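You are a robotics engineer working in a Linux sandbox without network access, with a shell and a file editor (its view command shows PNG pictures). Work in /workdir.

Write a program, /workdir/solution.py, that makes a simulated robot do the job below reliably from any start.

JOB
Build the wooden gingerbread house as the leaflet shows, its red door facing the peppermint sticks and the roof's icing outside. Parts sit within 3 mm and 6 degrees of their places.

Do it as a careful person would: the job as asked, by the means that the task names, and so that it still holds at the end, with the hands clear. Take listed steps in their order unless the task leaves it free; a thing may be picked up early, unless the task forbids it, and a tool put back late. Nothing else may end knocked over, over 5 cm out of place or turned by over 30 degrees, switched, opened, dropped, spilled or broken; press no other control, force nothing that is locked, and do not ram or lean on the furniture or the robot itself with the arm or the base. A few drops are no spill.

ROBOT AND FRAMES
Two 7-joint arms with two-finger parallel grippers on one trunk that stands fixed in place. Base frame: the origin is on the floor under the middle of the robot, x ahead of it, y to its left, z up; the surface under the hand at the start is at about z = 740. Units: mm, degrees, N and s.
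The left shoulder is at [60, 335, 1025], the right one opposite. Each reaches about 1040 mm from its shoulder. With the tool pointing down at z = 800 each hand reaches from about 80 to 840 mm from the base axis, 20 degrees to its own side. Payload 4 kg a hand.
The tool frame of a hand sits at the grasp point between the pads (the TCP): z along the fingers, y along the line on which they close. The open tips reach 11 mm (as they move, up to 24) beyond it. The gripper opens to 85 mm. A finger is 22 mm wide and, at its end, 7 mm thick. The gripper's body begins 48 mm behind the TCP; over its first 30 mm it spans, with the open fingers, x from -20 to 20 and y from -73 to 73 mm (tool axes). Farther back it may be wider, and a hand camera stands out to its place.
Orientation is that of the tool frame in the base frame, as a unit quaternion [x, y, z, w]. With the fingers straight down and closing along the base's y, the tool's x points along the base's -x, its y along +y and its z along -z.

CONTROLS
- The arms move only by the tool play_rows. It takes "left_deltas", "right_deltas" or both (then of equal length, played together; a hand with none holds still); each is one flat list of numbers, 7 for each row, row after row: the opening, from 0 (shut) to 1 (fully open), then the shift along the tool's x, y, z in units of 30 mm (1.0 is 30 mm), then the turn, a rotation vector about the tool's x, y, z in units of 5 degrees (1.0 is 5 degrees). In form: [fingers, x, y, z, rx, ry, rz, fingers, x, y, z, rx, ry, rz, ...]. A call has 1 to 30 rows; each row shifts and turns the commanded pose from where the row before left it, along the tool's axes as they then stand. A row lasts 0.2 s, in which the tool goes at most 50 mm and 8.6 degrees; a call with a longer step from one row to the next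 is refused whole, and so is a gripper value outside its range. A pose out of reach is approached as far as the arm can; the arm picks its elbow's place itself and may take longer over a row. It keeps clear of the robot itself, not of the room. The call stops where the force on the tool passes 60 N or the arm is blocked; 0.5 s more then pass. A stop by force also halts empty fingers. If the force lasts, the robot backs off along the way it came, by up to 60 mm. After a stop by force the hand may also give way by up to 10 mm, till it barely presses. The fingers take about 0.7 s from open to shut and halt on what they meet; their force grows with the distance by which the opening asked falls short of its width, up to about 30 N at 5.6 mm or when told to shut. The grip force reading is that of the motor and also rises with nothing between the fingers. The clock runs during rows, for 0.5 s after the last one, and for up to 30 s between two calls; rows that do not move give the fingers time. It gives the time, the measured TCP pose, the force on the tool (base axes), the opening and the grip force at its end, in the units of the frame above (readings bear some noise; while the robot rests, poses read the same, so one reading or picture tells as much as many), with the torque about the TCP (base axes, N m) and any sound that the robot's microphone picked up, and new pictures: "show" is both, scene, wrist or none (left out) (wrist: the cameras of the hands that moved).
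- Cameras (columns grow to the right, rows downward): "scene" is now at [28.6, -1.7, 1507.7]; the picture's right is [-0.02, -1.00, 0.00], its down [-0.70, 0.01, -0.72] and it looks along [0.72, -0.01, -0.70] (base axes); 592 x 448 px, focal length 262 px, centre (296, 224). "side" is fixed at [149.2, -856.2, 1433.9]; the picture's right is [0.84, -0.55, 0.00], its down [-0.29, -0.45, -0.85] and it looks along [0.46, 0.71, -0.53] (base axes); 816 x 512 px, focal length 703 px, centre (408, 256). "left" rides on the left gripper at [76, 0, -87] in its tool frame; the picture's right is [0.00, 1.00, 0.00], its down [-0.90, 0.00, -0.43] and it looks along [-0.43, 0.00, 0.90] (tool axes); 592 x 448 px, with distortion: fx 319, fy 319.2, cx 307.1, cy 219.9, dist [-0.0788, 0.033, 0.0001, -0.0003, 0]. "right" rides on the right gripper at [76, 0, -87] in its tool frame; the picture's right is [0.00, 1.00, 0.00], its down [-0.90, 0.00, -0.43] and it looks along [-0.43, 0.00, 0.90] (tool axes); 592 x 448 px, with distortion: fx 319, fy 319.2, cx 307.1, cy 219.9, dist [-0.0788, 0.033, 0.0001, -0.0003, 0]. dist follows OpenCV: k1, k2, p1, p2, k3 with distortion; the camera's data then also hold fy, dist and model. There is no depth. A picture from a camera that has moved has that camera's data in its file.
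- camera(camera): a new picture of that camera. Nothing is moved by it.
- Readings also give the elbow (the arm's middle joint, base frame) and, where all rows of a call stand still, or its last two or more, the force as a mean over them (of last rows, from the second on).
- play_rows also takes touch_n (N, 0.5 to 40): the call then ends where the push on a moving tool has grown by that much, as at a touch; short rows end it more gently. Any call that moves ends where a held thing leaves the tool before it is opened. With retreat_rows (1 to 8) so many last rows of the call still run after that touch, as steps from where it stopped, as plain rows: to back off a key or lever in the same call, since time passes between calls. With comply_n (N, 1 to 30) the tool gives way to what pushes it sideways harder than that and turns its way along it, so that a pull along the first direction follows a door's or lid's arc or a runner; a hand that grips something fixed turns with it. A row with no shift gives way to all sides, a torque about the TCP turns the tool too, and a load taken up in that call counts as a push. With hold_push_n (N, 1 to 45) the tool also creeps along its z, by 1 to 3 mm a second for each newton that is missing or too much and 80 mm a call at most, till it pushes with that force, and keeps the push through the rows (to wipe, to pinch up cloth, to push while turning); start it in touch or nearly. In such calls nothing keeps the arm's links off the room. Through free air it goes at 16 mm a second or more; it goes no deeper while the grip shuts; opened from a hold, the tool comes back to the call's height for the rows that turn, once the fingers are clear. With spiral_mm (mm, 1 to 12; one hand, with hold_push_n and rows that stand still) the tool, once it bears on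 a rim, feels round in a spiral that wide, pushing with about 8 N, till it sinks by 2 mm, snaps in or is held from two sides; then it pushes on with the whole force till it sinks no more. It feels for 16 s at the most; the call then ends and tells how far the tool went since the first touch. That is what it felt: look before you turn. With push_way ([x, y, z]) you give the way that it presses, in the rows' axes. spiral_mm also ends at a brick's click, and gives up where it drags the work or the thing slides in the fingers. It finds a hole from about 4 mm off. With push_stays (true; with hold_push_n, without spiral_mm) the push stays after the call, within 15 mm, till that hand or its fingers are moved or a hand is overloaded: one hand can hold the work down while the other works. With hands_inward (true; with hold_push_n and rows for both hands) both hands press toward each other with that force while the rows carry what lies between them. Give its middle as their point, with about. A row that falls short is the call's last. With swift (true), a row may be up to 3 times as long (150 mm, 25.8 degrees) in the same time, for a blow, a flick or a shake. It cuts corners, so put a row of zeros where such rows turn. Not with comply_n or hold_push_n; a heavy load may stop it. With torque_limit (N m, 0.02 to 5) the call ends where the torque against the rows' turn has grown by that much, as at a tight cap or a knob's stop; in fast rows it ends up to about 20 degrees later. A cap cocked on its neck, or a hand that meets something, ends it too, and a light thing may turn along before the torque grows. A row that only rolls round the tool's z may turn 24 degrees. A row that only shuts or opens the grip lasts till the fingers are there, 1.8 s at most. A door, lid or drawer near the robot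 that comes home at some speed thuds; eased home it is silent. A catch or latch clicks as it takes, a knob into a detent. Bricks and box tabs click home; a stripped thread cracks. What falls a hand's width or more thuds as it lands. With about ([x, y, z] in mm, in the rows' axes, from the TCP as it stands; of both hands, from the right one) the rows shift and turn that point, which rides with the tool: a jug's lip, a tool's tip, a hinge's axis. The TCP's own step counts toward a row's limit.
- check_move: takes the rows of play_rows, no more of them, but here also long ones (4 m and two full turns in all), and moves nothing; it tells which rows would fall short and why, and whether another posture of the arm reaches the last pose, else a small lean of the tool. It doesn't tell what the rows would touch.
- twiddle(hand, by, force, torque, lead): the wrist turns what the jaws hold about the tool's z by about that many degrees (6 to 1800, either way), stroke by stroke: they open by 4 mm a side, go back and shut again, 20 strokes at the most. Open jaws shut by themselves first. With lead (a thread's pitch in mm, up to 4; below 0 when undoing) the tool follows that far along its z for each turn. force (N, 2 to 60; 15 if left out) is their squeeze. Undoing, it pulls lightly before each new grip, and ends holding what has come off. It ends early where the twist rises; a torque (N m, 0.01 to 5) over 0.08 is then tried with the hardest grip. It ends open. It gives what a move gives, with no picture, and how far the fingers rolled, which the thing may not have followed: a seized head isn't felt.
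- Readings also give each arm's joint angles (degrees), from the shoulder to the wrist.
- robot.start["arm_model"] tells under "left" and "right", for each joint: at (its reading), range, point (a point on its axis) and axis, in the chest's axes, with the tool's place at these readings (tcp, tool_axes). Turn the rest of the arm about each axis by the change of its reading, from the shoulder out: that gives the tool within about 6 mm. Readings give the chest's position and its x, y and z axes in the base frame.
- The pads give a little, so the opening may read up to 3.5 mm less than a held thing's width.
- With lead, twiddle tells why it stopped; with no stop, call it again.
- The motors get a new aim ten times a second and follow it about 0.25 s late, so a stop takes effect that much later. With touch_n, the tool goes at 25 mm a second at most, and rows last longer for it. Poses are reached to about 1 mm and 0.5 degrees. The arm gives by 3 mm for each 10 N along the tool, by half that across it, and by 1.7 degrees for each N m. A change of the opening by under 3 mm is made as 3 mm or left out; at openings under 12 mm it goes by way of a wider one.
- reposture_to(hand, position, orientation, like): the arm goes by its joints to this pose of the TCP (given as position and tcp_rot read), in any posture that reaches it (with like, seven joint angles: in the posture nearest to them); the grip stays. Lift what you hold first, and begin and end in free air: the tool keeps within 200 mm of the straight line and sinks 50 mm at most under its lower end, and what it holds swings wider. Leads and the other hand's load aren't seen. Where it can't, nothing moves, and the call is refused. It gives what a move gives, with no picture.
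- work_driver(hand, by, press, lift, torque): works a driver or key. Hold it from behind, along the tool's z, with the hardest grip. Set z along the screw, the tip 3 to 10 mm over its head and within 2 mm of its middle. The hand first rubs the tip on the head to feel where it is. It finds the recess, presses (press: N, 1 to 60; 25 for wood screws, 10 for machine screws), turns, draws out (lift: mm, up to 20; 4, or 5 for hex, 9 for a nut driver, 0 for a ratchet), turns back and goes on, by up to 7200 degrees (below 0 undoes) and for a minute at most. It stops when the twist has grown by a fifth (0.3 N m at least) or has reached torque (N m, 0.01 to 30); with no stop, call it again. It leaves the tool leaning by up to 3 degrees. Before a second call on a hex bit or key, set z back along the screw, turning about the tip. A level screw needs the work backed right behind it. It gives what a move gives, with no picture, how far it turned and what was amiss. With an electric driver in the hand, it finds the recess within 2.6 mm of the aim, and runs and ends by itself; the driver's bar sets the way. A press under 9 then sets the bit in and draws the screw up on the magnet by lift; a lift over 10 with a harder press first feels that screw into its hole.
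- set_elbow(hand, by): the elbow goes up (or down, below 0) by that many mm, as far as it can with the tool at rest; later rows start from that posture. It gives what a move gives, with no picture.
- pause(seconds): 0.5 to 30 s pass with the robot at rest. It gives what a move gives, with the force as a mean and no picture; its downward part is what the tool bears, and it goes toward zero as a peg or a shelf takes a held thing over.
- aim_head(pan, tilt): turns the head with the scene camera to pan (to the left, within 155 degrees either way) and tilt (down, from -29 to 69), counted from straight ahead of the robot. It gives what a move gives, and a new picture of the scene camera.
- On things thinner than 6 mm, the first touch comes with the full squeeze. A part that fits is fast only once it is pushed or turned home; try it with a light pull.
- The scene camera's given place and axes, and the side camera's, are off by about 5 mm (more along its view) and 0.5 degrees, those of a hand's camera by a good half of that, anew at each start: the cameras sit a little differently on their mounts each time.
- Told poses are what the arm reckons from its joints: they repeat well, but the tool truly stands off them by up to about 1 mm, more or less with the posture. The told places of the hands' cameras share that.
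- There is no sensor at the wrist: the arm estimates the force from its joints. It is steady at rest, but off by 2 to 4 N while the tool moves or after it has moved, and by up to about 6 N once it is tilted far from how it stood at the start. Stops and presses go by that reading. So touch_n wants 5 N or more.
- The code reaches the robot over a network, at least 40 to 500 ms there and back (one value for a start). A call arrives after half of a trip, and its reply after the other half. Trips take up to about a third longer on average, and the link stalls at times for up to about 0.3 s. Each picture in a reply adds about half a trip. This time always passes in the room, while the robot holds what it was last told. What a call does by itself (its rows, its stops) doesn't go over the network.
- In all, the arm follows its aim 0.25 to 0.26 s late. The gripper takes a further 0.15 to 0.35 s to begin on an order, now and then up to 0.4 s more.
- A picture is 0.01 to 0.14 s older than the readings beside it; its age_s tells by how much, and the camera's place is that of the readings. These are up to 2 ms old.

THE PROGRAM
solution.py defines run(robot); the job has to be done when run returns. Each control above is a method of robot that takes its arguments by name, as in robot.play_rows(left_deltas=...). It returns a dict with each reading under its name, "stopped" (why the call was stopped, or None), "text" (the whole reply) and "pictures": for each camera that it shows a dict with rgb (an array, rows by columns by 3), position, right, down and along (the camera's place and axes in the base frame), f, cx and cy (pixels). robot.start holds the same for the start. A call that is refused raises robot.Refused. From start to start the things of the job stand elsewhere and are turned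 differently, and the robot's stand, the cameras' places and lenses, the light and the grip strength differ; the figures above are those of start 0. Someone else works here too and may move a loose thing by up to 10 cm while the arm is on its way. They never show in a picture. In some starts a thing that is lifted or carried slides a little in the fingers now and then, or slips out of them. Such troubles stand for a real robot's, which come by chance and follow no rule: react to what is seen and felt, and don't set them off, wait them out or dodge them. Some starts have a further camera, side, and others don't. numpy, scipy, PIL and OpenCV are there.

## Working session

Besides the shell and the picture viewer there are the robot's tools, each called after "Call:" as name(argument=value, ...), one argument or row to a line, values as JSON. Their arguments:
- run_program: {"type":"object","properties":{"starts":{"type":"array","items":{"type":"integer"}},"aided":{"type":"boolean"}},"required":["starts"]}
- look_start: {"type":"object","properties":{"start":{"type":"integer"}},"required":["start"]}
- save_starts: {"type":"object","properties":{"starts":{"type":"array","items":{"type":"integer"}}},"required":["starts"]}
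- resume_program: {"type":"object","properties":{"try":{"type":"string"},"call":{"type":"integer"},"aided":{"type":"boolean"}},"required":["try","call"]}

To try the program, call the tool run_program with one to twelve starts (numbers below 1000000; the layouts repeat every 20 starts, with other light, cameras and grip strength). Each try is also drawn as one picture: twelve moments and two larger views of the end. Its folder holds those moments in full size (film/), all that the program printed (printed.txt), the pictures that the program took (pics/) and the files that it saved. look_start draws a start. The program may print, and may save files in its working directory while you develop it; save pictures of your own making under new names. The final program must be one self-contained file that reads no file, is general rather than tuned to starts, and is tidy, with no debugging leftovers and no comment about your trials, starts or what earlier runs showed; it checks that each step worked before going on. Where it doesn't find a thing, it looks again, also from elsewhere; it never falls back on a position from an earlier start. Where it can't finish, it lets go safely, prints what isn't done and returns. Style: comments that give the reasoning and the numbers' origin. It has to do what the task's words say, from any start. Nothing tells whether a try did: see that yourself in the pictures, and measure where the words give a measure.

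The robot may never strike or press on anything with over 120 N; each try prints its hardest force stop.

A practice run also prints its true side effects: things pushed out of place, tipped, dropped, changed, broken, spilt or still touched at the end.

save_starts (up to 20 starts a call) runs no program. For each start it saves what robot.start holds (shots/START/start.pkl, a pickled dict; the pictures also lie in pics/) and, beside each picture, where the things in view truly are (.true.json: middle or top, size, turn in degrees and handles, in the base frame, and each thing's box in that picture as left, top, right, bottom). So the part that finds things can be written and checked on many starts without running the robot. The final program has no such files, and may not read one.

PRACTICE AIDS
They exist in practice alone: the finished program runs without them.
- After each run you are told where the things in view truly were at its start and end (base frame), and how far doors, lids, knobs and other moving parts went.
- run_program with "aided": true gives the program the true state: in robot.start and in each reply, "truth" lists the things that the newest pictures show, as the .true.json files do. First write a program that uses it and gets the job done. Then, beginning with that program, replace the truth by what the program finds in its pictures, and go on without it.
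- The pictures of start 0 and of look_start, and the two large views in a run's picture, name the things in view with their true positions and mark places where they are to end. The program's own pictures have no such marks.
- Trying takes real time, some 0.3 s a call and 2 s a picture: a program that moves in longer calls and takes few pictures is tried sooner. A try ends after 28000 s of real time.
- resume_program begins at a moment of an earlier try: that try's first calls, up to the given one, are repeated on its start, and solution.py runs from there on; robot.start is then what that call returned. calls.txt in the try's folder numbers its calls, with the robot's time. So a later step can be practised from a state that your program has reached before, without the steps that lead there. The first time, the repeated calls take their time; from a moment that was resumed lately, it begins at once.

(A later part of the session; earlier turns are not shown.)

```bash
cd /workdir && cat src/d_kit.py src/e_arm.py
```

```text
# ---------------------------------------------------------------- the kit

BASE_Z = 774.0      # first guess of the base's top: table 740, pastry board 14, base 20
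HOUSE_X = 30.0      # the middle of the house, on the base


class Part(Body):
    """A part of the house. It starts at `seat` on its block; `place` is its pose on the base."""

    def __init__(self, name, kind, shape, block, seat, place):
        super().__init__(name, shape, seat, block)
        self.kind, self.block, self.seat, self.place = kind, block, seat, place
        self.is_round = kind in ('stick', 'gumdrop')
        # The turns about its own upright after which it looks the same.
        self.turns = range(0, 360, 15) if self.is_round else (0,) if kind == 'roof' or 'door' in name else (0, 180)
        self.state = 'waiting'      # then held and placed; after a fall, lost and then loose
        self.is_pinpointed = False  # while loose: seen closely, and not touched since
        self.troubles = 0
        self.earlier_troubles = 0   # those from before it was last picked up

    def off(self, home):
        """How far its middle is from where it would be at this pose, and how far it is turned: mm and degrees."""
        mm = np.linalg.norm(self.middle - apply(home, self.shape.middle))
        if self.is_round:
            upright = self.pose[:3, 2] @ home[:3, 2]
            return mm, np.degrees(np.arccos(min(1, abs(upright) if self.kind == 'stick' else upright)))
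        return mm, min(apart(self.pose, home @ turn(z=yaw))[1] for yaw in self.turns)


def roof_place(side, slope=SLOPE):
    """A roof panel with its foot in the hooks of one side (1 is the left), at this slope."""
    return (shift(HOUSE_X, side * HOOK[0], HOOK[1]) @ turn(z=-90 * side) @ turn(y=90 - SLOPE)
            @ shift(z=PLATE * np.sin(np.radians(slope - SLOPE))) @ turn(y=SLOPE - slope) @ shift(-PLATE / 2, 0, TAB))


class Kit:
    """The base, the two slotted blocks and the parts, in the order of the leaflet's steps.

    The base's x axis points from the sticks' holes to the house, so the door looks along -x.
    `where` is the base's pose; the blocks' poses are first guesses, which the pictures then correct.
    """

    def __init__(self, where):
        self.base = Body('snow base', snow_base(), where)
        self.board = Body('board', Shape([box('board', (-160, 160), (-380, 380), (-14, 0))]), where @ shift(10, 0, -20))
        self.table = Body('table', Shape([box('table', (-210, 600), (-1500, 630), (-40, 0))]), shift(z=-14), self.board)
        # The leaflets lean back somewhere behind the board, and a wall runs along the table's left end.
        leaflets = Solid('room', *([(220, y, 0), (280, y, 260), (500, y, 260), (500, y, 0)] for y in (-900, 150)))
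        side_wall = box('room', (-900, 600), (630, 700), (-40, 1200))
        self.backdrop = Body('backdrop', Shape([leaflets, side_wall]), np.eye(4), self.board)
        left = Body('left block', slotted_block(
            [slot(x, 0, 6.8, width) for x, width in ((105, 60.8), (55, 60.8), (5, 44.8), (-45, 44.8))]
            + [slot(-100, y, 6.8, 16.8) for y in (-40, 40)]), where @ shift(10, 250, -2))
        right = Body('right block', slotted_block(
            [slot(105, 0, 6.8, 125.8), slot(55, 0, 6.8, 125.8), slot(-5, 0, 16.8, 14.8)]
            + [circle(-45, y, 6.4) for y in (-55, 55)]
            + [circle(-100, y, 4.4) for y in (-55, 0, 55)]), where @ shift(10, -250, -2))
        self.holders = [self.base, left, right]
        self.parts = [
            Part('window gable', 'gable', gable(False), left, shift(105), shift(75)),
            Part('door gable', 'gable', gable(True), left, shift(55), shift(-15)),
            Part('right wall', 'wall', wall(), left, shift(5), shift(HOUSE_X, -50) @ turn(z=-90)),
            Part('left wall', 'wall', wall(), left, shift(-45), shift(HOUSE_X, 50) @ turn(z=-90)),
            Part('right roof panel', 'roof', roof(), right, shift(55), roof_place(-1)),
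            Part('left roof panel', 'roof', roof(), right, shift(105), roof_place(1)),
            Part('chimney', 'chimney', chimney(), right, shift(-5), shift(HOUSE_X, 0, 108.5)),
            Part('left stick', 'stick', stick(), right, shift(-45, 55), shift(-47, 32)),
            Part('right stick', 'stick', stick(), right, shift(-45, -55), shift(-47, -32)),
            Part('left tree', 'tree', tree(), left, shift(-100, -40), shift(-22, 98)),
            Part('right tree', 'tree', tree(), left, shift(-100, 40), shift(-22, -98)),
            Part('red gumdrop', 'gumdrop', gumdrop('red'), right, shift(-100, -55), shift(-76, 80)),
            Part('yellow gumdrop', 'gumdrop', gumdrop('yellow'), right, shift(-100, 55), shift(-80, 0)),
            Part('green gumdrop', 'gumdrop', gumdrop('green'), right, shift(-100, 0), shift(-76, -80))]

    def on(self, holder):
        return [part for part in self.parts if part.parent is holder]

    @property
    def bodies(self):
        """Everything whose place is known."""
        known = [part for part in self.parts if part.state != 'lost']
        return [self.table, self.backdrop, self.board, *self.holders, *known]


# ---------------------------------------------------------------- grasps

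class Grasp(typing.NamedTuple):
    """The tool's pose in a part's frame, the opening to come with, and the width between the pads."""
    pose: np.ndarray
    opening: float
    width: float
    for_placing: bool = False


def placing_grasps(part, side):
    """How the hand of this side holds a part to place it: from above, in each of its like turns."""
    height, aside, tilt, opening, width = dict(
        gable=(98, 0, 0, 32, 6), wall=(58, 0, 0, 26, 6), tree=(58, 0, 0, 26, 6),
        roof=(66, 22, 0, 26, 6),            # beside the notch
        chimney=(50, 0, 0, 50, 30),
        stick=(50, 7, -14, 30, 12),         # for these the hand leans back from the roof's overhang
        gumdrop=(30.5, 4, -12, 36, 21))[part.kind]
    tool = FINGERS_DOWN @ turn(y=tilt) @ shift(aside)
    return [Grasp(shift(z=height) @ turn(z=yaw + 90 * side) @ tool, opening, width, True) for yaw in part.turns]


def pinches(part):
    """Where a part has two parallel faces: a pose midway between them, with y across them, and their distance."""
    across = dict(x=turn(z=90), y=turn(), z=turn(x=90))
    listed = dict(
        gable=[(0, 0, -6, 'y', 60)],
        wall=[(0, 0, -6, 'y', 44), (0, 0, 27, 'z', 78), (0, 30, 33, 'z', 66), (0, -30, 33, 'z', 66),
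              (0, 0, 22, 'y', 81.8)],
        tree=[(0, 0, -6, 'y', 16), (0, 0, 0, 'y', 23.6)],
        roof=[*((5.5, y, 27.5, 'z', 8) for y in (-25, 0, 25)),
              *((0, y, 29.5, 'z', 83) for y in (-56, -40, -24, 24, 40, 56)), (0, 0, 24, 'z', 72)],
        chimney=[(0, 0, -4, 'x', 16), (0, 0, -4, 'y', 14), (0, 0, 30, 'x', 29.6), (0, 0, 24, 'y', 32),
                 (0, 0, 19.75, 'z', 63.5)],
        stick=[(0, 0, z, 'y', 12) for z in (-4, 8, 24, 40)] + [(0, 0, 17.75, 'z', 59.5)],
        gumdrop=[(0, 0, -6, 'y', 8), (0, 0, 7, 'y', 21.5), (0, 0, 4.5, 'z', 32)])[part.kind]
    if part.kind in ('gable', 'wall', 'tree', 'roof'):
        listed += [(0, y, z, 'x', PLATE) for y in range(-54, 55, 18) for z in range(-4, 110, 18)
                   if (part.shape.heights(np.insert(circle(y, z, 4, 4), 0, 0, 1)) < 0).all()]
    spins = [0]
    if part.is_round:       # level across it as it lies, a little off that, and square to it
        spins = np.degrees(np.arctan2(part.pose[2, 1], part.pose[2, 0])) + vec(0, 20, -20, 90)
    return [(turn(z=spin) @ shift(x, y, z) @ across[axis], width) for x, y, z, axis, width in listed
            for spin in (spins if axis == 'y' else spins[:1])]


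def shallow_grasps(part):
    """Tool poses all round each pinch, with the fingertips only just at it, and the pinch's width."""
    return [(middle @ turn(y=angle) @ shift(aside, 0, -finger_tip(width)), width) for middle, width in pinches(part)
            for angle in range(0, 360, 15) for aside in ((0,) if width == PLATE else (0, -6.5, 6.5, -9, 9))]


def hold(part, tool, width):
    """How many square mm of the part both pads would bear on; 0 if the fingers would meet it elsewhere first."""
    pad = np.mgrid[-10:11:2, 0:1, -36.5:0:1.5].reshape(3, -1).T + (0, 0, finger_tip(width))
    bearing = [part.shape.heights(apply(tool, pad + (0, side * (width / 2 - 0.8), 0))) < 0 for side in (1, -1)]
    area = 2 * 1.5 * np.all(bearing, 0).sum()
    free = area and clearance(gripper(round(width + 4)), tool @ shift(z=finger_tip(width) - finger_tip(width + 4)),
                              [Body(part.name, part.shape, np.eye(4))], 2) > 1.1
    return area * free


def way_out(part, grasp):
    """The first move with a part that was loose: back the way the hand came, or out of a hole that it stands in."""
    way = part.pose[:3, 2] if grasp.for_placing else -(part.pose @ grasp.pose)[:3, 2]
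    return way * (22 if way[2] > 0.99 else 50)


def room_between(first, second):
    """The gap between two hands, while the second comes to take a part from the first and the first then leaves."""
    holder = [Body('hand', gripper(round(first.opening)), first.pose)]
    return min(clearance(gripper(round(opening)), second.pose @ shift(z=-back), holder, 12)
               for opening, back in ((second.width, 0), (second.opening, 0), (second.opening, 20)))


def takeovers(part, grasp, side):
    """The placing grasps with which the hand of this side can take the part from this grasp, the roomiest first."""
    options = placing_grasps(part, side)[::2 if part.is_round else 1]
    return ranked([(room, option) for option in options if (room := room_between(grasp, option)) > 3])


def room_to_take_over(part, grasp, side):
    """The most room, up to 12 mm, that the hand of this side would have; -3 if it can't take the part for placing."""
    if grasp.for_placing:
        return 12
    options = takeovers(part, grasp, side)
    return room_between(grasp, options[0]) if options else -3


def stopgaps(part, grasp, side):
    """Grasps with which the other hand can hold the part meanwhile, so that the hand of this side can take it anew."""
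    def is_handy(tool):
        """About square to the first hand, and from the part's side, so that its top stays free."""
        return -0.6 < tool[:3, 2] @ grasp.pose[:3, 2] < 0.1 and -0.1 < tool[2, 2] < 0.6

    def has_room(option):
        alone = [Body(part.name, part.shape, np.eye(4))]
        return (clearance(gripper(round(option.opening)), option.pose, alone, 3) > 2.5
                and room_between(grasp, option) > 4 and takeovers(part, option, side))

    options = [Grasp(tool @ shift(z=8) @ turn(z=roll), min(85, width + 16), width)
               for tool, width in shallow_grasps(part) for roll in (0, 180) if width < 70 and is_handy(tool)]
    options = ranked([(area, option) for option in options if (area := hold(part, option.pose, option.width)) > 30])
    return list(itertools.islice(filter(has_room, options), 4))


# ---------------------------------------------------------------- moving

class Trouble(Exception):
    """A step didn't go as planned; the caller looks again and decides what to do."""


class Shortfall(Trouble):
    """From its present posture the arm can't get to its aim."""


class Failure(Exception):
    """The job can't be finished."""


def hand_pose(position, yaw, lean=(0, 0)):
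    """Fingers down, turned by `yaw` about the vertical, then leaned by a level rotation vector."""
    return pose(position) @ turn(*lean) @ turn(z=yaw) @ FINGERS_DOWN


class Arm:
    """One arm with its gripper and its camera."""

    # A posture well inside all joint ranges, elbow up and outward (the two arms read alike
    # in mirrored postures). With the elbow straight up the arm may flip over at its shoulder.
    POSTURE = [-15.0, 38.0, -55.0, 95.0, 32.0, 65.0, 55.0]
    # The camera in the tool's frame, as the robot's description gives it.
    CAMERA = shift(76.2, 0, -86.9) @ turn(y=-25.45) @ turn(z=90)

    def __init__(self, robot, name):
        self.robot, self.name = robot, name
        self.side = 1 if name == 'left' else -1
        self.hand = Body('hand', gripper(85), np.eye(4))
        # Corrections: of the arm's base, of the camera's mount and colours, and of the tool's told position.
        self.world, self.mount, self.white, self.offset = np.eye(4), np.eye(4), vec(200, 200, 200), np.zeros(3)
        self.load = self.grasp = None
        self.is_wound_up = True     # its joints may be far from POSTURE
        self.backdrop = None        # what the elbow has to keep off
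        self.model = robot.start['arm_model'][name]
        self.chest = pose(robot.start['chest position'], np.transpose(robot.start['chest axes']))
        self.read(robot.start)
        self.opening = self.width

    @property
    def at(self):
        return self.hand.local

    def read(self, reply):
        self.width = reply[self.name + '_grip_width']
        self.joints = np.array(reply[self.name + '_joint angles'])
        self.hand.local = self.world @ pose(self.offset + reply[self.name + '_position'],
                                            Rotation.from_quat(reply[self.name + '_tcp_rot']).as_matrix())
        self.hand.shape = gripper(int(np.clip(round(self.width), 0, 85)))
        if self.load and self.width < self.grasp.width - 4:      # the pads give by up to 3.5 mm
            part, self.load = self.load, None
            part.put(part.pose, None)
            part.state = 'lost'
            raise Trouble('the %s slipped out of the fingers' % part.name)
        return reply

    def steps(self, waypoints, step, swing):
        """Poses along straight lines through the waypoints, at most `step` mm and `swing` degrees apart."""
        poses = [self.at]
        for goal in waypoints:
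            way, about = goal[:3, 3] - poses[-1][:3, 3], pose_step(inverse(poses[-1]) @ goal)[3:]
            count = int(max(1, np.ceil(np.linalg.norm(way) / step), np.ceil(np.linalg.norm(about) / swing)))
            poses += [pose(share * way) @ poses[-1] @ turn(*share * about) for share in np.arange(1, count + 1) / count]
        return poses[1:]

    def deltas(self, poses):
        """One row to each pose. They count from the measured pose, which makes up for what the tool lags behind."""
        steps = (pose_step(inverse(A) @ B) for A, B in zip([self.at, *poses], poses))
        return {self.name + '_deltas': [float(value) for step in steps
                                        for value in (min(1, self.opening / 85), *step[:3] / 30, *step[3:] / 5)]}

    def can_follow(self, waypoints, then=()):
        poses = self.steps([*waypoints[::-(len(waypoints) // 12 + 1)][::-1], *then], 400, 80)
        return 'would fall short' not in self.robot.check_move(**self.deltas(poses[:30]))['text']

    def linkage(self, joints):
        """At these joint angles: a point on each joint's axis, the axes, and the tool's pose."""
        T, points, axes = self.chest, [], []
        for point, axis, angle in zip(vec(*self.model['point']), vec(*self.model['axis']), joints - self.model['at']):
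            points.append(apply(T, point))
            axes.append(T[:3, :3] @ axis)
            T = T @ pose(point) @ turn(*axis * angle) @ pose(-point)
        return np.array(points), np.array(axes), T @ pose(self.model['tcp'], np.transpose(self.model['tool_axes']))

    def elbow_gaps(self, poses):
        """How far the elbow is from the backdrop, now and at each pose. The arm turns its joints
        as little as it can, so a pseudo-inverse foretells the elbow's place to a few mm. To keep
        a joint from passing its end, though, it swings the elbow, by up to 5 mm for each degree."""
        joints, (low, high) = self.joints, np.transpose(self.model['range'])
        points, axes, tool = self.linkage(joints)
        elbows, swings = [points[3]], [0]
        for goal in poses:
            for _ in range(2):
                miss = pose_step(inverse(tool) @ goal).reshape(2, 3) @ tool[:3, :3].T
                rates = np.c_[np.radians(np.cross(axes, tool[:3, 3] - points)), axes].T
                joints = joints + np.clip(np.linalg.pinv(rates) @ miss.ravel(), -20, 20)
                points, axes, tool = self.linkage(joints)
            elbows.append(points[3])
            swings.append(5 * max(0, *joints - high, *low - joints))
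        return self.backdrop.shape.heights(apply(inverse(self.backdrop.pose), elbows)) - swings

    def safe_stretch(self, poses):
        """As many of the poses as leave the elbow room; where there are none, the elbow is first swung up and in."""
        for _ in range(4):
            gaps = self.elbow_gaps(poses)
            # The elbow is 55 mm in radius; where it is too near already, it may at least go no nearer.
            tight = np.flatnonzero(gaps[1:] < min(90, gaps[0] - 3))
            if not len(tight) or tight[0] > 0:
                return poses[:tight[0]] if len(tight) else poses
            self.read(self.robot.set_elbow(hand=self.name, by=40))
        self.is_wound_up = True
        raise Shortfall('the %s elbow would meet the wall' % self.name)

    def move(self, *waypoints, step=40.0, swing=7.5, touch=None):
        """Goes through the waypoints. With `touch` (N) it stops at a touch and then gives True."""
        poses, options = self.steps(waypoints, step, swing), dict(touch_n=touch) if touch else {}
        while poses:
            stretch = self.safe_stretch(poses[:30])
            stopped = self.read(self.robot.play_rows(**self.deltas(stretch), **options))['stopped']
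            self.is_wound_up |= self.joints[1] < 12 or self.joints[5] < 0      # shoulder or wrist about to flip over
            if stopped and "row's line" in stopped:
                return True
            if stopped:
                raise Trouble(stopped)
            mm, degrees = apart(self.at, stretch[-1])
            if mm > 15 or degrees > 5:
                self.is_wound_up = True
                raise Shortfall('the %s hand fell short of its aim' % self.name)
            poses = poses[len(stretch):]
            poses[:1] = self.steps(poses[:1], step, swing)      # what it lags must not make the next row too long
        return False

    def grip(self, opening):
        self.opening = opening
        self.move(self.at)

    def reposture(self, goal):
        self.read(self.robot.reposture_to(hand=self.name, position=goal[:3, 3].tolist(), like=self.POSTURE,
                                          orientation=Rotation.from_matrix(goal[:3, :3]).as_quat().tolist()))
        self.is_wound_up = False

    def look(self):
        """A picture, once the arm has stopped creeping. The camera's told pose repeats to 0.1 mm
        in any posture and the tool's only to 1 mm, so the tool's pose is taken from the camera's."""
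        self.read(self.robot.pause(seconds=0.5))
        view = View(self.robot.camera(camera=self.name)['pictures'][self.name], self.mount, self.white, self.world)
        tool = view.told @ inverse(self.CAMERA)
        self.offset = self.offset + tool[:3, 3] - self.at[:3, 3]
        self.hand.local = tool
        return view

    def yaw_and_lean(self, T):
        """The arguments of hand_pose for T. The last joint can't pass its stop, which it meets when the
        hand is turned some 35 degrees inward from yaw 0, so yaw counts on from there."""
        axis = np.cross(-UP, T[:3, 2])
        lean = unit(axis) * np.degrees(np.arctan2(np.linalg.norm(axis), -T[2, 2]))
        level = turn(*-lean) @ T @ FINGERS_DOWN
        yaw = np.degrees(np.arctan2(level[1, 0], level[0, 0]))
        return self.side * ((self.side * yaw + 40) % 360 - 40), lean[:2]

    def outward_yaw(self, T):
        """The yaw toward the arm's own side; at 90 the last joint is at ease and the camera on the outside."""
        return self.side * self.yaw_and_lean(T)[0]

    def between(self, A, B, mm=400, degrees=30):
        """Poses from A to B, at most so far apart, that turn the way which the last joint allows."""
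        (yaw_a, lean_a), (yaw_b, lean_b) = self.yaw_and_lean(A), self.yaw_and_lean(B)
        way = B[:3, 3] - A[:3, 3]
        count = int(max(np.linalg.norm(way) / mm, np.linalg.norm([yaw_b - yaw_a, *(lean_b - lean_a)]) / degrees)) + 1
        return [hand_pose(A[:3, 3] + s * way, yaw_a + s * (yaw_b - yaw_a), lean_a + s * (lean_b - lean_a))
                for s in np.arange(count + 1) / count]


def calibrate(arm, base, sightings):
    """Finds how a hand's camera sits on its mount, and with that where the base is.

    The base stands level and still while the hand turns and leans over it. A sighting is a view,
    the base's pose as fitted to that view alone, and the fit's information.
    """
    start = base.pose
    unseen = np.diag([0.15 ** 2] * 3 + [0.04 ** 2] * 3)     # scatter of the told camera poses

    def misses(x):
        out = [x[:3] / 4, x[3:6] / 0.4, pose_step(start @ step_pose(x[6:]))[3:5] / 0.02]
        for view, seen, information in sightings:
            expected = view.pose @ inverse(view.told @ step_pose(x[:6])) @ start @ step_pose(x[6:])
            root = np.linalg.cholesky(np.linalg.inv(information + np.eye(6) * 1e-3) + unseen)
            out.append(np.linalg.solve(root, pose_step(inverse(seen) @ expected)))
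        return np.concatenate(out)

    x = least_squares(misses, np.zeros(12), loss='soft_l1').x
    arm.mount = step_pose(x[:6])
    base.put(start @ step_pose(x[6:]), None)
    return abs(misses(x)[8:]).max()
```

```bash
cd /workdir && cat dev/dbg.py dev/rec.py dev/mk.sh dev/drop.py dev/ed.py; awk '{print}' runs/024_start99/calls.txt | sed -n '195,470p' | awk '{printf "%s:%s:%s  ", $1,$2,substr($4,1,4)} END{print ""}'
```

```text
# ======== dev only: logging
import sys, traceback
LOG = open('log.txt', 'w')
CTX = dict(truth=None, t=0, n=0)
def log(*a):
    print('[%d %.0f]' % (CTX['n'], CTX['t']), *a, file=LOG); LOG.flush()
_dump = Rec._dump
def _dump2(s, x):
    _dump(s, x); n, kw, r = x
    if n != 'start': CTX['n'] += 1
    if isinstance(r, dict):
        CTX['t'] = r.get('time_s', CTX['t'])
        if r.get('truth') and r.get('pictures'): CTX['truth'] = r['truth']
        if r.get('stopped') and "row's line" not in r['stopped']: log('STOPPED', r['stopped'])
        snd = [l for l in r.get('text', '').split('\n') if 'sound' in l or 'heard' in l]
        if snd: log('SOUND', snd)
        if n == 'check_move' and 'would fall short' in r['text']: log('CHECK', r['text'][:300].replace('\n', ' | '))
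Rec._dump = _dump2
def truth_of(b):
    key = {'wall': 'side wall', 'roof': 'roof', 'stick': 'stick', 'tree': 'tree'}.get(getattr(b, 'kind', ''), 'slotted' if 'block' in b.name else b.name)
    c = [t for t in CTX['truth'] or [] if key in t['name']]
    if not c: return ''
    t = min(c, key=lambda t: np.linalg.norm(t['centre'] - b.middle))
    return 'truth-model %s yaw %s tilt %s' % (t['centre'] - b.middle, t['yaw'], t['tilt'])
_fit = Fit.__init__
QUIET = [0]
def _fit2(s, body, *a, **k):
    _fit(s, body, *a, **k)
    if not QUIET[0]: log('   fit', body.name, 'match %.2f n %d' % (s.match, s.count), s.step, truth_of(body))
Fit.__init__ = _fit2
_move = Arm.move
def _move2(s, *w, **k):
    r = _move(s, *w, **k)
    log('   move', s.name, k.get('touch') or '', 'TOUCH' if r else '', 'at', s.at[:3, 3], 'err', s.at[:3, 3] - w[-1][:3, 3], '%.2f' % apart(s.at, w[-1])[1], 'w', s.width, 'q', s.joints.round().astype(int))
    return r
Arm.move = _move2
def _wrap(name):
    f = getattr(Job, name)
    def g(s, *a, **k):
        log(name, *[x.name for x in a if hasattr(x, 'name')])
        t = time.process_time()
        try:
            r = f(s, *a, **k)
        except (Trouble, s.robot.Refused) as e:
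            log('TROUBLE in', name, e); raise
        if isinstance(r, (bool, np.bool_, float)): log('  ->', name, r)
        if time.process_time() - t > 8: log('  cpu', name, '%.0f' % (time.process_time() - t))
        return r
    setattr(Job, name, g)
for _n in ('calibrate', 'pick', 'insert', 'lay_roof', 'look_at_load', 'take', 'fetch', 'poke', 'drag', 'hand_over', 'measure_hold', 'straighten',
           'inspect', 'find', 'look_closely', 'verify', 'set_down', 'loose_grasps'): _wrap(_n)
_cal = calibrate
def calibrate(arm, base, s):
    r = _cal(arm, base, s); log('MOUNT', arm.name, pose_step(arm.mount), 'base', pose_step(base.pose), 'worst %.1f' % r, arm.white); return r
_best = best_fit
def best_fit(part, *a):
    QUIET[0] += 1
    try: f = _best(part, *a)
    finally: QUIET[0] -= 1
    log('   best', part.name, 'match %.2f n %d' % (f.match, f.count), 'at', part.middle, 'tilt %.0f' % np.degrees(np.arccos(np.clip(part.pose[2, 2], -1, 1))), truth_of(part))
    return f
_take = Job.take
def _take2(s, arm, part, grasp):
    y, l = arm.yaw_and_lean(part.pose @ grasp.pose)
    log('   GRASP', 'w %.0f/%.0f tip %s yaw %.0f lean %s' % (grasp.width, grasp.opening, apply(grasp.pose, (0, 0, finger_tip(grasp.width))).round(), y, l.round()), 'placing' * grasp.for_placing)
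    return _take(s, arm, part, grasp)
Job.take = _take2
_job_init = Job.__init__
def _job_init2(s, robot):
    _job_init(s, Rec(robot))
Job.__init__ = _job_init2
_run = run
def run(robot):
    try:
        _run(robot)
    except Exception as e:
        log('CRASH', traceback.format_exc()); print('CRASH', repr(e)[:200])
    finally:
        print('time %.0f calls %d' % (CTX['t'], CTX['n']))
SAMPLES = []
def _hook(name, kind):
    f = getattr(Job, name)
    def g(s, *a, **k):
        views = f(s, *a, **k)
        part = a[3] if len(a) > 3 else CTX.get('sought')
        if part is not None and sum(o['name'] == part.name for o in SAMPLES) < 4:
            SAMPLES.append(dict(call=CTX['n'], name=part.name, kind='close' if len(a) > 3 else 'far', calls=[v.call for v in views],
                                cal=(a[0].mount, a[0].white, a[0].world), cam=a[0].name,
                                hands=[[(h.pose, w) for h, w in zip(v.hands, v.widths)] for v in views],
                                bodies=[(b.name, b.pose, getattr(b, 'state', None)) for b in (s.kit.board, *s.kit.holders, *s.kit.parts)]))
            pickle.dump(SAMPLES, open('locs2.pkl', 'wb'))
        return views
    setattr(Job, name, g)
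_hook('look_round', '')
_look = Job.look
def _look2(s, arm):
    v = _look(s, arm); v.call = CTX['n']; v.widths = [a.width for a in s.arms]; return v
Job.look = _look2
_find = Job.find
def _find2(s, part):
    CTX['sought'] = part
    try: return _find(s, part)
    finally: CTX['sought'] = None
Job.find = _find2
_safe = Arm.safe_stretch
def _safe2(s, poses):
    n = CTX['n']; r = _safe(s, poses)
    if len(r) < len(poses) or CTX['n'] > n: log('ELBOW', s.name, len(r), len(poses), 'raised', CTX['n'] - n, 'gaps', s.elbow_gaps(poses)[[0, -1]], s.joints)
    return r
Arm.safe_stretch = _safe2
_clear = Job.step_clear
def _clear2(s, arm):
    at = arm.at; _clear(s, arm)
    if arm.at is not at: log('SIDESTEP', arm.name, arm.at[:3, 3] - at[:3, 3], arm.load and arm.load.name)
Job.step_clear = _clear2
import pickle, time
np.set_printoptions(suppress=True, precision=2, linewidth=200)
class Rec:
    """dev only: records every call so a run can be replayed offline"""
    def __init__(s, robot):
        s._r = robot; s.Refused = robot.Refused; s.start = robot.start
        s._f = open('rec.pkl', 'wb'); s._dump(('start', {}, s._pack(robot.start)))
    def _dump(s, x): pickle.dump(x, s._f); s._f.flush()
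    def _pack(s, r):
        r = dict(r)
        if r.get('pictures'):
            r['pictures'] = {k: {**p, 'rgb': cv2.imencode('.png', np.asarray(p['rgb']))[1]} for k, p in r['pictures'].items()}
        return r
    def __getattr__(s, name):
        f = getattr(s._r, name)
        def call(**kw):
            try: r = f(**kw)
            except s.Refused as e:
                s._dump((name, kw, ('refused', str(e)))); raise
            s._dump((name, kw, s._pack(r))); return r
        return call
#!/bin/bash
# usage: mk.sh file...  -> solution.py from the library and these files
cd /workdir; cat src/[a-y]_*.py "$@" > solution.py; python -m py_compile solution.py && wc -l solution.py

# ======== dev only: practice drops
RNG = np.random.default_rng(int(time.time() * 1e6) % 2 ** 32)
DROP = set()
_travel = Job.travel
def _travel2(s, arm, goal, stay_high=False):
    if arm.load and arm.load.name in DROP:
        DROP.discard(arm.load.name)
        w = s.routes(arm, goal)[0][:-1]
        k = int(RNG.integers(1, len(w)))
        poses = arm.steps(w[:k + 1], 22, 7.5)
        if len(poses) > 25: arm.move(*poses[:-25], step=23); poses = poses[-25:]
        d = arm.deltas(poses); rows = d[arm.name + '_deltas']
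        for r in range(max(0, len(rows) - 21), len(rows), 7): rows[r] = (arm.grasp.width + 8) / 85
        part = arm.load; arm.load = None
        arm.read(s.robot.play_rows(**d))
        arm.grip(arm.grasp.width + 12)
        part.put(part.pose, None); part.state = 'lost'
        log('PRACTICE DROP', part.name, k, len(w), part.middle - s.kit.base.pose[:3, 3])
        raise Trouble('practice drop')
    return _travel(s, arm, goal, stay_high)
Job.travel = _travel2
_names = [p.name for p in Kit(np.eye(4)).parts]
DROP.update(RNG.choice(_names, 4, replace=False))
print('practice drops:', ', '.join(n for n in _names if n in DROP))
def sub(f,a,b):
    f='/workdir/'+f; s=open(f).read(); assert s.count(a)==1,(f,a,s.count(a)); open(f,'w').write(s.replace(a,b))
def cut(f,a,z,b):
    """replaces from a up to (not including) z"""
    f='/workdir/'+f; s=open(f).read(); assert s.count(a)==1,(f,a,s.count(a)); i=s.index(a); j=s.index(z,i+len(a)) if z else len(s); open(f,'w').write(s[:i]+b+s[j:])
A,B,C,D,E,F,G=('src/'+n for n in ('a_geom.py','b_models.py','c_vision.py','d_kit.py','e_arm.py','f_job.py','g_job.py'))
195:311.6:play  196:313.1:set_  197:314.7:play  198:316.3:set_  199:318.4:play  200:319.5:set_  201:320.6:set_  202:321.7:set_  203:322.9:set_  204:323.2:chec  205:330.0:play  206:332.7:repo  207:333.1:chec  208:339.9:play  209:344.6:play  210:347.6:play  211:348.6:play  212:350.0:play  213:351.6:play  214:351.9:chec  215:358.8:play  216:359.8:play  217:360.1:chec  218:365.3:play  219:366.6:paus  220:367.0:came  221:367.5:chec  222:371.9:play  223:373.2:paus  224:373.5:came  225:374.0:chec  226:378.4:play  227:379.7:paus  228:380.1:came  229:380.8:chec  230:385.2:play  231:385.6:chec  232:390.6:play  233:391.9:paus  234:392.2:came  235:392.7:chec  236:397.1:play  237:398.4:paus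  238:398.8:came  239:399.3:chec  240:403.7:play  241:405.0:paus  242:405.3:came  243:412.7:chec  244:418.1:play  245:419.4:paus  246:419.8:came  247:420.9:play  248:423.4:play  249:424.8:play  250:426.4:play  251:428.8:play  252:429.2:chec  253:436.0:play  254:438.8:play  255:440.1:paus  256:440.5:came  257:441.7:play  258:443.0:paus  259:443.3:came  260:445.4:play  261:448.0:play  262:449.4:play  263:452.8:play  264:454.4:play  265:456.0:play  266:457.4:paus  267:457.7:came  268:458.2:chec  269:461.0:play  270:462.3:paus  271:462.6:came  272:463.1:chec  273:467.6:play  274:468.9:paus  275:469.2:came  276:469.7:chec  277:474.1:play  278:475.5:paus  279:475.8:came  280:476.4:chec  281:478.2:play  282:479.5:paus  283:479.8:came  284:480.3:chec  285:484.8:play  286:486.1:paus  287:486.4:came  288:486.9:chec  289:491.3:play  290:492.7:paus  291:493.1:came  292:498.3:chec  293:500.1:play  294:501.4:paus  295:501.8:came  296:502.3:chec  297:506.7:play  298:508.0:paus  299:508.3:came  300:508.8:chec  301:513.2:play  302:514.5:paus  303:514.9:came  304:515.6:chec  305:520.0:play  306:520.6:chec  307:522.5:play  308:524.4:set_  309:526.5:play  310:529.2:set_  311:531.5:play  312:532.6:set_  313:533.7:set_  314:534.8:set_  315:535.9:set_  316:536.2:chec  317:540.2:play  318:541.5:paus  319:541.8:came  320:542.4:chec  321:546.8:play  322:548.1:paus  323:548.4:came  324:548.9:chec  325:553.3:play  326:554.6:paus  327:555.0:came  328:555.7:chec  329:560.1:play  330:564.4:repo  331:564.9:chec  332:569.3:play  333:570.6:paus  334:570.9:came  335:571.5:chec  336:575.9:play  337:577.2:paus  338:577.5:came  339:578.0:chec  340:581.7:play  341:583.0:paus  342:583.3:came  343:589.2:chec  344:589.5:chec  345:590.1:chec  346:597.8:play  347:598.8:play  348:600.6:play  349:602.6:play  350:605.0:play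  351:606.4:paus  352:606.6:came  353:607.2:chec  354:611.8:play  355:613.6:repo  356:613.9:chec  357:617.1:play  358:618.4:paus  359:618.7:came  360:620.2:play  361:622.4:play  362:624.6:play  363:626.2:play  364:627.6:play  365:628.0:chec  366:633.8:play  367:635.1:paus  368:635.5:came  369:637.9:play  370:639.2:paus  371:639.5:came  372:642.6:play  373:645.6:play  374:647.1:play  375:650.1:play  376:651.7:play  377:653.3:play  378:654.6:paus  379:654.9:came  380:655.5:chec  381:658.1:play  382:659.4:paus  383:659.7:came  384:660.2:chec  385:664.6:play  386:665.9:paus  387:666.2:came  388:666.8:chec  389:671.2:play  390:672.5:paus  391:672.8:came  392:673.6:chec  393:675.4:play  394:676.8:paus  395:677.1:came  396:677.6:chec  397:682.0:play  398:683.3:paus  399:683.6:came  400:684.1:chec  401:687.8:play  402:689.1:paus  403:689.4:came  404:697.3:chec  405:699.1:play  406:700.4:paus  407:700.7:came  408:701.2:chec  409:705.7:play  410:707.0:paus  411:707.3:came  412:707.8:chec  413:712.2:play  414:713.5:paus  415:713.9:came  416:714.6:chec  417:719.0:play  418:720.3:paus  419:720.6:came  420:721.2:chec  421:728.0:play  422:729.3:paus  423:729.6:came  424:734.9:chec  425:739.5:play  426:740.8:paus  427:741.2:came  428:742.4:play  429:744.6:play  430:746.0:play  431:748.0:play  432:750.4:play  433:750.7:chec  434:751.1:chec  435:753.3:play  436:753.6:chec  437:759.1:play  438:760.4:paus  439:760.7:came  440:762.2:paus  441:762.5:came  442:764.1:play  443:765.4:paus  444:765.7:came  445:767.0:play  446:769.3:play  447:770.7:play  448:772.3:play  449:773.8:play  450:775.6:play  451:776.9:play  452:778.2:paus  453:778.5:came  454:780.0:paus  455:780.2:came  456:781.0:chec  457:785.4:play  458:785.8:chec  459:788.4:play  460:789.7:paus  461:790.0:came  462:792.0:play  463:793.3:paus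  464:793.6:came  465:796.6:play  466:799.2:play  467:801.1:play  468:804.1:play  469:805.7:play  470:807.3:play  
```

```bash
cd /workdir && dev/mk.sh dev/rec.py dev/dbg.py && awk '{print}' runs/024_start99/calls.txt | sed -n '120,200p' | awk '{printf "%s:%s:%s  ", $1,$2,substr($4,1,4)} END{print ""}'; ls runs/024_start99/pics | sed -n '60,140p' | grep png | tr '\n' ' '
```

```text
2184 solution.py
120:207.2:play  121:208.5:paus  122:208.8:came  123:211.3:play  124:213.9:play  125:215.2:paus  126:215.6:came  127:217.7:play  128:220.2:play  129:221.8:play  130:223.5:play  131:224.8:paus  132:225.1:came  133:225.6:chec  134:227.8:play  135:229.2:paus  136:229.5:came  137:230.0:chec  138:234.4:play  139:235.7:paus  140:236.1:came  141:236.6:chec  142:241.0:play  143:242.3:paus  144:242.7:came  145:243.5:chec  146:247.9:play  147:248.2:chec  148:250.2:play  149:251.5:paus  150:251.9:came  151:253.4:play  152:255.6:play  153:257.0:play  154:258.6:play  155:260.1:play  156:260.4:chec  157:264.7:play  158:266.0:paus  159:266.3:came  160:267.5:play  161:268.8:paus  162:269.1:came  163:271.6:play  164:272.8:play  165:273.1:chec  166:274.4:play  167:275.7:paus  168:276.0:came  169:277.2:play  170:278.5:paus  171:278.8:came  172:281.2:play  173:282.4:play  174:282.8:chec  175:284.0:play  176:285.3:paus  177:285.6:came  178:286.8:play  179:288.1:paus  180:288.4:came  181:290.9:play  182:292.2:play  183:293.1:chec  184:293.5:chec  185:293.8:chec  186:294.1:chec  187:294.5:chec  188:294.8:chec  189:295.1:chec  190:295.5:chec  191:295.9:chec  192:302.8:play  193:305.7:play  194:306.0:chec  195:311.6:play  196:313.1:set_  197:314.7:play  198:316.3:set_  199:318.4:play  200:319.5:set_  
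168_left.png 172_left.png 179_right.png 189_right.png 192_right.png 198_right.png 201_right.png 208_right.png 211_right.png 256_left.png 260_left.png 264_left.png 271_right.png 275_right.png 279_right.png 284_right.png 295_right.png 298_right.png 306_right.png 311_right.png 315_right.png 319_right.png 323_right.png 328_right.png 332_right.png 336_right.png 340_right.png 345_right.png 362_left.png 366_left.png 370_left.png 378_right.png 382_right.png 386_right.png 397_right.png 404_right.png 414_right.png 417_right.png 425_right.png 429_right.png 433_right.png 
```

Call:
run_program(
  starts=[99],
  aided=true,
)

```text
start 99: the program ran to its end; ended at 698 s after 431 calls; force stops 0; side effects: none; picture: runs/025_start99/film.png
truly, at the start (base frame, mm): door gable middle [462.0, 150.0, 825.0], turned -90.0 degrees; window gable middle [514.0, 150.0, 825.0], turned -90.0 degrees; side wall panel middle [414.0, 150.0, 799.0], turned -90.0 degrees; side wall panel middle [364.0, 150.0, 799.0], turned -90.0 degrees; roof panel middle [517.0, -350.0, 801.0], turned -90.0 degrees; roof panel middle [467.0, -350.0, 801.0], turned -90.0 degrees; chimney middle [404.0, -350.0, 792.0], turned -90.0 degrees; fir tree middle [309.0, 190.0, 802.0], turned -90.0 degrees; fir tree middle [309.0, 110.0, 802.0], turned -90.0 degrees; peppermint stick middle [364.0, -295.0, 790.0], turned -90.0 degrees; peppermint stick middle [364.0, -405.0, 790.0], turned -90.0 degrees; red gumdrop middle [309.0, -405.0, 777.0], turned -90.0 degrees; yellow gumdrop middle [309.0, -295.0, 777.0], turned -90.0 degrees; green gumdrop middle [309.0, -350.0, 777.0], turned -90.0 degrees; snow base middle [399.0, -100.0, 764.0], turned -90.0 degrees; slotted block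 middle [409.0, 150.0, 763.0], turned -90.0 degrees
truly, at the end (base frame, mm): door gable middle [382.0, -100.0, 827.0], turned -90.0 degrees; window gable middle [474.0, -100.0, 827.0], turned -90.0 degrees; side wall panel middle [428.0, -150.0, 801.0], turned -180.0 degrees; side wall panel middle [429.0, -50.0, 801.0], turned -180.0 degrees; roof panel middle [430.0, -67.0, 865.0], turned -180.0 degrees; roof panel middle [430.0, -133.0, 865.0], turned 0.0 degrees; chimney middle [430.0, -100.0, 902.0], turned -90.0 degrees; fir tree middle [377.0, -198.0, 804.0], turned -90.0 degrees; fir tree middle [376.0, -2.0, 804.0], turned -90.0 degrees; peppermint stick middle [352.0, -68.0, 792.0], turned 1.0 degrees; peppermint stick middle [351.0, -132.0, 792.0], turned 0.0 degrees; red gumdrop middle [322.0, -21.0, 779.0], turned -30.0 degrees; yellow gumdrop middle [319.0, -100.0, 779.0], turned 1.0 degrees; green gumdrop middle [323.0, -180.0, 779.0], turned 15.0 degrees; slotted block middle [409.0, -350.0, 763.0], turned -90.0 degrees; slotted block middle [409.0, 150.0, 763.0], turned -90.0 degrees
The house is built.
time 698 calls 431
```

```bash
cd /workdir && ls runs/024_start99/pics | grep png | tr '\n' ' '; echo; grep camera runs/024_start99/calls.txt | awk '{printf "%s ", $1}'; echo; cat runs/024_start99/pics/192_right.json; cat runs/024_start99/printed.txt; grep -n -A14 "lay_roof" runs/025_start99/log.txt | sed 's/truth-model/tm/; s/  */ /g' | cut -c1-170 | head -50
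```

```text
000_left.png 000_right.png 000_scene.png 000_side.png 013_right.png 018_right.png 023_right.png 028_right.png 036_left.png 041_left.png 046_left.png 051_left.png 056_left.png 067_left.png 072_left.png 079_left.png 084_left.png 095_left.png 099_left.png 106_left.png 111_left.png 122_left.png 126_left.png 133_left.png 138_left.png 148_left.png 152_left.png 159_left.png 163_left.png 168_left.png 172_left.png 179_right.png 189_right.png 192_right.png 198_right.png 201_right.png 208_right.png 211_right.png 256_left.png 260_left.png 264_left.png 271_right.png 275_right.png 279_right.png 284_right.png 295_right.png 298_right.png 306_right.png 311_right.png 315_right.png 319_right.png 323_right.png 328_right.png 332_right.png 336_right.png 340_right.png 345_right.png 362_left.png 366_left.png 370_left.png 378_right.png 382_right.png 386_right.png 397_right.png 404_right.png 414_right.png 417_right.png 425_right.png 429_right.png 433_right.png 438_right.png 442_right.png 446_right.png 450_right.png 454_right.png 459_right.png 463_right.png 467_right.png 471_right.png 475_right.png 488_right.png 490_left.png 493_left.png 502_right.png 504_left.png 511_left.png 514_left.png 522_left.png 526_left.png 530_left.png 535_left.png 541_right.png 550_right.png 554_right.png 567_right.png 571_right.png 580_right.png 584_right.png 590_right.png 598_right.png 607_right.png 611_right.png 617_right.png 624_left.png 634_left.png 638_left.png 644_left.png 648_left.png 658_left.png 662_left.png 669_left.png 676_right.png 686_right.png 690_right.png 696_right.png 704_right.png 713_right.png 717_right.png 723_right.png 730_right.png 740_right.png 744_right.png 750_right.png 754_right.png 758_right.png 762_right.png 
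10 14 18 22 28 32 36 40 44 53 57 63 67 76 80 86 90 99 103 109 113 122 126 132 136 140 144 150 159 162 168 171 177 180 220 224 228 234 238 242 246 256 259 267 271 275 279 283 287 291 295 299 303 319 323 327 334 338 342 352 359 368 371 379 383 387 391 395 399 403 407 411 415 419 423 427 439 441 444 453 455 461 464 472 476 480 484 490 499 503 515 519 528 532 538 545 554 558 564 571 580 584 590 594 604 608 614 621 631 635 641 648 657 661 667 674 683 687 693 697 701 705 
{"position": [332.7, -113.5, 1030.1], "right": [0.0039, 0.966, -0.2586], "down": [0.9048, 0.1066, 0.4122], "along": [0.4257, -0.2356, -0.8736], "f": 319.0, "cx": 307.1, "cy": 219.9, "fy": 319.2, "dist": [-0.0788, 0.033, 0.0001, -0.0003, 0], "model": "radial", "age_s": 0.039}the right roof panel does not go down into the hooks; trying again
the right roof panel does not go down into the hooks; trying again
the right roof panel does not go down into the hooks; trying again
the left elbow would meet the wall; trying again
the left elbow would meet the wall; trying again
The house is built.
184:[155 262] lay_roof right right roof panel
185-[157 267] move right at [ 406.94 -136.02 960.6 ] err [-0.73 -0. 0.54] 0.30 w 6.1 q [ 2 36 -58 94 38 83 111]
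186-[159 268] fit snow base match 1.00 n 386 [ 0.49 0.2 -0.15 0. -0. -0.02] tm [-0.76 0.02 -0.79] yaw -90.0 tilt 0
187-[160 270] move right at [ 408.78 -135.99 945.74] err [ 0.64 -0.17 -0.1 ] 0.17 w 6.1 q [ 2 37 -58 95 39 81 110]
188-[160 270] look_at_load right
189-[162 271] fit right roof panel match 0.70 n 100 [ 0.09 -0.06 0.33 0.05 -0.12 0.28] tm [-0.85 0.55 -0.24] yaw 0.0 tilt 15
190-[162 271] fit right roof panel match 0.71 n 99 [ 0.12 -0.06 0.32 0.05 -0.21 0.28] tm [-0.85 0.54 -0.28] yaw 0.0 tilt 15
191-[162 271] fit right roof panel match 0.65 n 102 [ 0.04 -0.05 -3.36 0.07 -0.14 0.28] tm [-0.91 0.62 0.06] yaw 0.0 tilt 15
192-[162 271] fit right roof panel match 0.56 n 99 [-0.13 0.09 -0.74 -0.03 -0.83 0.06] tm [-1.48 2. 6.27] yaw 0.0 tilt 15
193-[162 271] fit right roof panel match 0.53 n 99 [-0.14 0.17 1.58 -0.04 -1.7 -0.1 ] tm [-2.08 3.39 12.09] yaw 0.0 tilt 15
194-[162 271] fit right roof panel match 0.53 n 98 [-0.02 0.12 4.25 -0.04 -2.58 -0.21] tm [-2.69 5.02 18.19] yaw 0.0 tilt 15
195-[162 271] fit snow base match 0.99 n 370 [-0.08 -0.29 -0.03 -0. -0. 0.02] tm [-0.67 0.31 -0.76] yaw -90.0 tilt 0
196-[162 271] -> look_at_load 0.2161450007008625
197-[163 274] move right 6 at [ 408.18 -141.72 926.75] err [ 0.01 -0.57 -0.04] 0.24 w 6.1 q [ 2 38 -57 98 40 78 109]
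198-[164 276] move right 5 TOUCH at [ 408.78 -143.62 916.15] err [0.62 1.73 5.02] 0.66 w 6.1 q [ 3 38 -56 99 41 77 108]
--
217:[179 301] lay_roof right left roof panel
218-[181 307] move right at [451.89 -64.05 987.78] err [ 0.11 0.39 -0.49] 0.14 w 6.1 q [ 10 22 -22 94 -6 58 -27]
219-[183 308] fit snow base match 0.74 n 368 [-0.55 0.29 0.29 -0. 0. 0. ] tm [-0.12 0.02 -1.04] yaw -90.0 tilt 0
220-[183 308] fit snow base match 0.74 n 368 [-0.55 0.29 0.29 -0. 0. 0. ] tm [-0.12 0.02 -1.04] yaw -90.0 tilt 0
221-[183 308] fit snow base match 0.74 n 368 [-0.55 0.29 0.29 -0. 0. 0. ] tm [-0.12 0.02 -1.04] yaw -90.0 tilt 0
222-[184 311] move right at [451.83 -64.18 945.05] err [ 0.61 -0.03 -0.31] 0.25 w 6.1 q [ 9 25 -24 98 -4 51 -27]
223-[184 311] look_at_load right
224-[186 312] fit left roof panel match 0.92 n 96 [ 0.14 0.1 1.03 0.06 -0.07 0.06] tm [-0.06 0.44 0.34] yaw -180.0 tilt 15
225-[186 312] fit left roof panel match 0.92 n 96 [ 0.13 0.1 1.03 0.06 -0.09 0.06] tm [-0.04 0.44 0.34] yaw -180.0 tilt 15
226-[186 312] fit left roof panel match 0.91 n 97 [ 0.11 0.1 -2.86 0.06 -0.1 0.08] tm [-0. 0.41 0.43] yaw -180.0 tilt 15
227-[186 312] fit left roof panel match 0.77 n 97 [-0.12 0.13 -2.76 0.05 -0.44 0.03] tm [ 0.42 -0.56 4.28] yaw -180.0 tilt 15
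228-[186 312] fit left roof panel match 0.67 n 100 [-0.08 0.14 -3.09 -0.01 -1.04 -0.02] tm [ 0.78 -1.39 7.62] yaw -180.0 tilt 15
229-[186 312] fit left roof panel match 0.65 n 98 [-0.16 0.12 -5.25 0.02 -1.17 0.01] tm [ 1.02 -1.9 9.33] yaw -180.0 tilt 15
230-[186 312] fit snow base match 0.71 n 376 [ 0.28 0.06 -0.01 -0. 0. -0.01] tm [-0.4 -0.04 -1.03] yaw -90.0 tilt 0
231-[186 312] fit snow base match 0.71 n 376 [ 0.28 0.06 -0.01 -0. 0. -0.01] tm [-0.4 -0.04 -1.03] yaw -90.0 tilt 0
```

```bash
cd /workdir && cat > /tmp/m.py <<'E'
import cv2,sys,numpy as np,glob
ims=[]
for n in sys.argv[3:]:
    f=glob.glob(f'/workdir/runs/{sys.argv[1]}/pics/{n}_*.png')[0]
    im=cv2.imread(f); im=(255*(im/255.)**0.7).astype(np.uint8); cv2.putText(im,f.split('/')[-1],(4,16),0,0.6,(0,255,255),1); ims.append(im)
while len(ims)%3: ims.append(0*ims[0])
cv2.imwrite(sys.argv[2],np.vstack([np.hstack(ims[i:i+3]) for i in range(0,len(ims),3)]))
E
python /tmp/m.py 024_start99 /tmp/a.png 172 179 189 192 201 211 256 260 264; for n in 192 201 211; do cut -c1-160 runs/024_start99/pics/${n}_right.json; echo; done; grep -n "lay_roof\|TOUCH" runs/02[0135]_*/log.txt | grep -A1 lay_roof | grep TOUCH | sed 's/  */ /g' | sed 's/.*start//; s/log.txt//; s/ w 6.*//' | head -70
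```

```text
{"position": [332.7, -113.5, 1030.1], "right": [0.0039, 0.966, -0.2586], "down": [0.9048, 0.1066, 0.4122], "along": [0.4257, -0.2356, -0.8736], "f": 319.0, "cx"

{"position": [331.7, -113.5, 1029.2], "right": [0.0024, 0.966, -0.2586], "down": [0.9042, 0.1084, 0.4132], "along": [0.4272, -0.2349, -0.8731], "f": 319.0, "cx"

{"position": [331.9, -112.9, 1029.3], "right": [0.0043, 0.9656, -0.2601], "down": [0.9038, 0.1075, 0.4143], "along": [0.4279, -0.2369, -0.8722], "f": 319.0, "cx

37/:196:[165 255] move right 5 TOUCH at [406.23 -44.56 915.11] err [-0.21 1.31 4.89] 0.69
37/:231:[189 294] move right 5 TOUCH at [452.36 44.34 917.95] err [ 0.25 -1.15 7.34] 0.21
38/:196:[164 299] move right 5 TOUCH at [457.4 -94.54 916.43] err [0.28 0.49 4.89] 0.22
38/:231:[188 344] move right 5 TOUCH at [502.43 -5.97 915.64] err [ 1.28 -1.19 4.58] 0.40
55/:202:[170 274] move right 5 TOUCH at [506.59 54.96 917.07] err [-0.13 1.16 7.31] 0.24
55/:237:[194 315] move right 5 TOUCH at [552.15 144.31 915.6 ] err [ 0.81 -0.4 4.82] 0.24
56/:198:[164 241] move right 5 TOUCH at [456.96 -93.85 914.91] err [0.25 1.34 4.98] 0.24
56/:233:[188 277] move right 5 TOUCH at [501.83 -5.18 915.92] err [ 0.36 -0.93 5.54] 0.19
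32/:282:[269 418] move right 5 TOUCH at [405.56 -44.94 916.39] err [-0.06 0.56 4.76] 0.26
32/:317:[293 457] move right 5 TOUCH at [449.52 44.97 916.54] err [ 0.06 -0.43 4.94] 0.13
33/:427:[449 690] move right 5 TOUCH at [406.66 -43.7 915.12] err [-0.22 1.14 4.52] 0.32
33/:462:[473 726] move right 5 TOUCH at [451.31 44.34 916.98] err [ 0.12 -1.22 6.59] 0.32
34/:262:[235 334] move right 5 TOUCH at [406.54 5.42 915.2 ] err [-0.64 0.63 4.58] 0.38 w 5.9 q [ 24 48 -51 77 40 87 102]
34/:366:[331 470] move left 5 TOUCH at [407.17 94.23 915.67] err [ 0.11 -1.28 4.87] 0.33 w 5.9 q [ 18 36 -39 93 32 74 113]
35/:279:[267 366] move right 6 TOUCH at [507.57 60.68 936.46] err [-0.19 2.16 11.32] 0.31
35/:296:[277 375] move right 5 TOUCH at [508.41 56.59 914.67] err [0.55 1.9 4.66] 0.44
35/:353:[314 425] move right 5 TOUCH at [553.14 144.52 916.25] err [ 1.13 -0.65 5.5 ] 0.39
60/:197:[165 231] move right 5 TOUCH at [505.92 -40.33 930.87] err [-0.44 4.43 18.89] 0.43
60/:243:[201 290] move right 5 TOUCH at [551.3 45.63 915.83] err [ 0.39 -0.28 4.4 ] 0.32
63/:214:[189 263] move right 5 TOUCH at [457.34 55.52 917.54] err [0.74 0.73 6.05] 0.05
63/:251:[213 300] move right 5 TOUCH at [499.54 142.9 920.43] err [-0.04 -2.33 8.56] 0.67
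70/:196:[164 225] move right 5 TOUCH at [407.64 -45.26 915.97] err [0.32 0.77 4.24] 0.19 w 5.9 q [ 18 44 -52 86 40 82 104]
70/:233:[188 262] move right 5 TOUCH at [451.43 44.48 914.91] err [ 0.58 -0.4 4.09] 0.31 w 5.9 q [ 26 33 -17 90 -3 48 -38]
71/:196:[165 263] move right 5 TOUCH at [407.49 5.79 916.16] err [-0.01 0.7 4.79] 0.22
71/:233:[189 304] move right 5 TOUCH at [451.83 95.02 914.8 ] err [ 0.8 -0.63 4.26] 0.44
72/:214:[197 353] move right 5 TOUCH at [407.17 -46.49 915.86] err [0.32 0.43 5.36] 0.39
72/:251:[221 401] move right 5 TOUCH at [452.09 43.76 916.5 ] err [-0.04 -0.54 5.24] 0.23
73/:197:[164 240] move right 5 TOUCH at [406.63 -44.88 915.46] err [-0.39 0.21 4.2 ] 0.22
73/:234:[188 279] move right 5 TOUCH at [451.58 44.62 915.79] err [ 0.23 -0.68 4.23] 0.26
74/:206:[181 245] move right 5 TOUCH at [407.53 6.46 916.07] err [0.15 1.11 4.49] 0.62
74/:241:[205 281] move right 5 TOUCH at [451.64 93.14 928.12] err [ 0.76 -2.39 16.27] 0.58
75/:196:[164 231] move right 5 TOUCH at [507.1 56.6 916.02] err [-0.21 1.48 5.41] 0.28
75/:231:[188 267] move right 5 TOUCH at [550.58 145.64 915.78] err [-0.12 -0.51 4.76] 0.25
99/:198:[164 276] move right 5 TOUCH at [ 408.78 -143.62 916.15] err [0.62 1.73 5.02] 0.66
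99/:235:[188 318] move right 5 TOUCH at [452.17 -55.17 916.11] err [ 0.78 -0.48 5.45] 0.14
```

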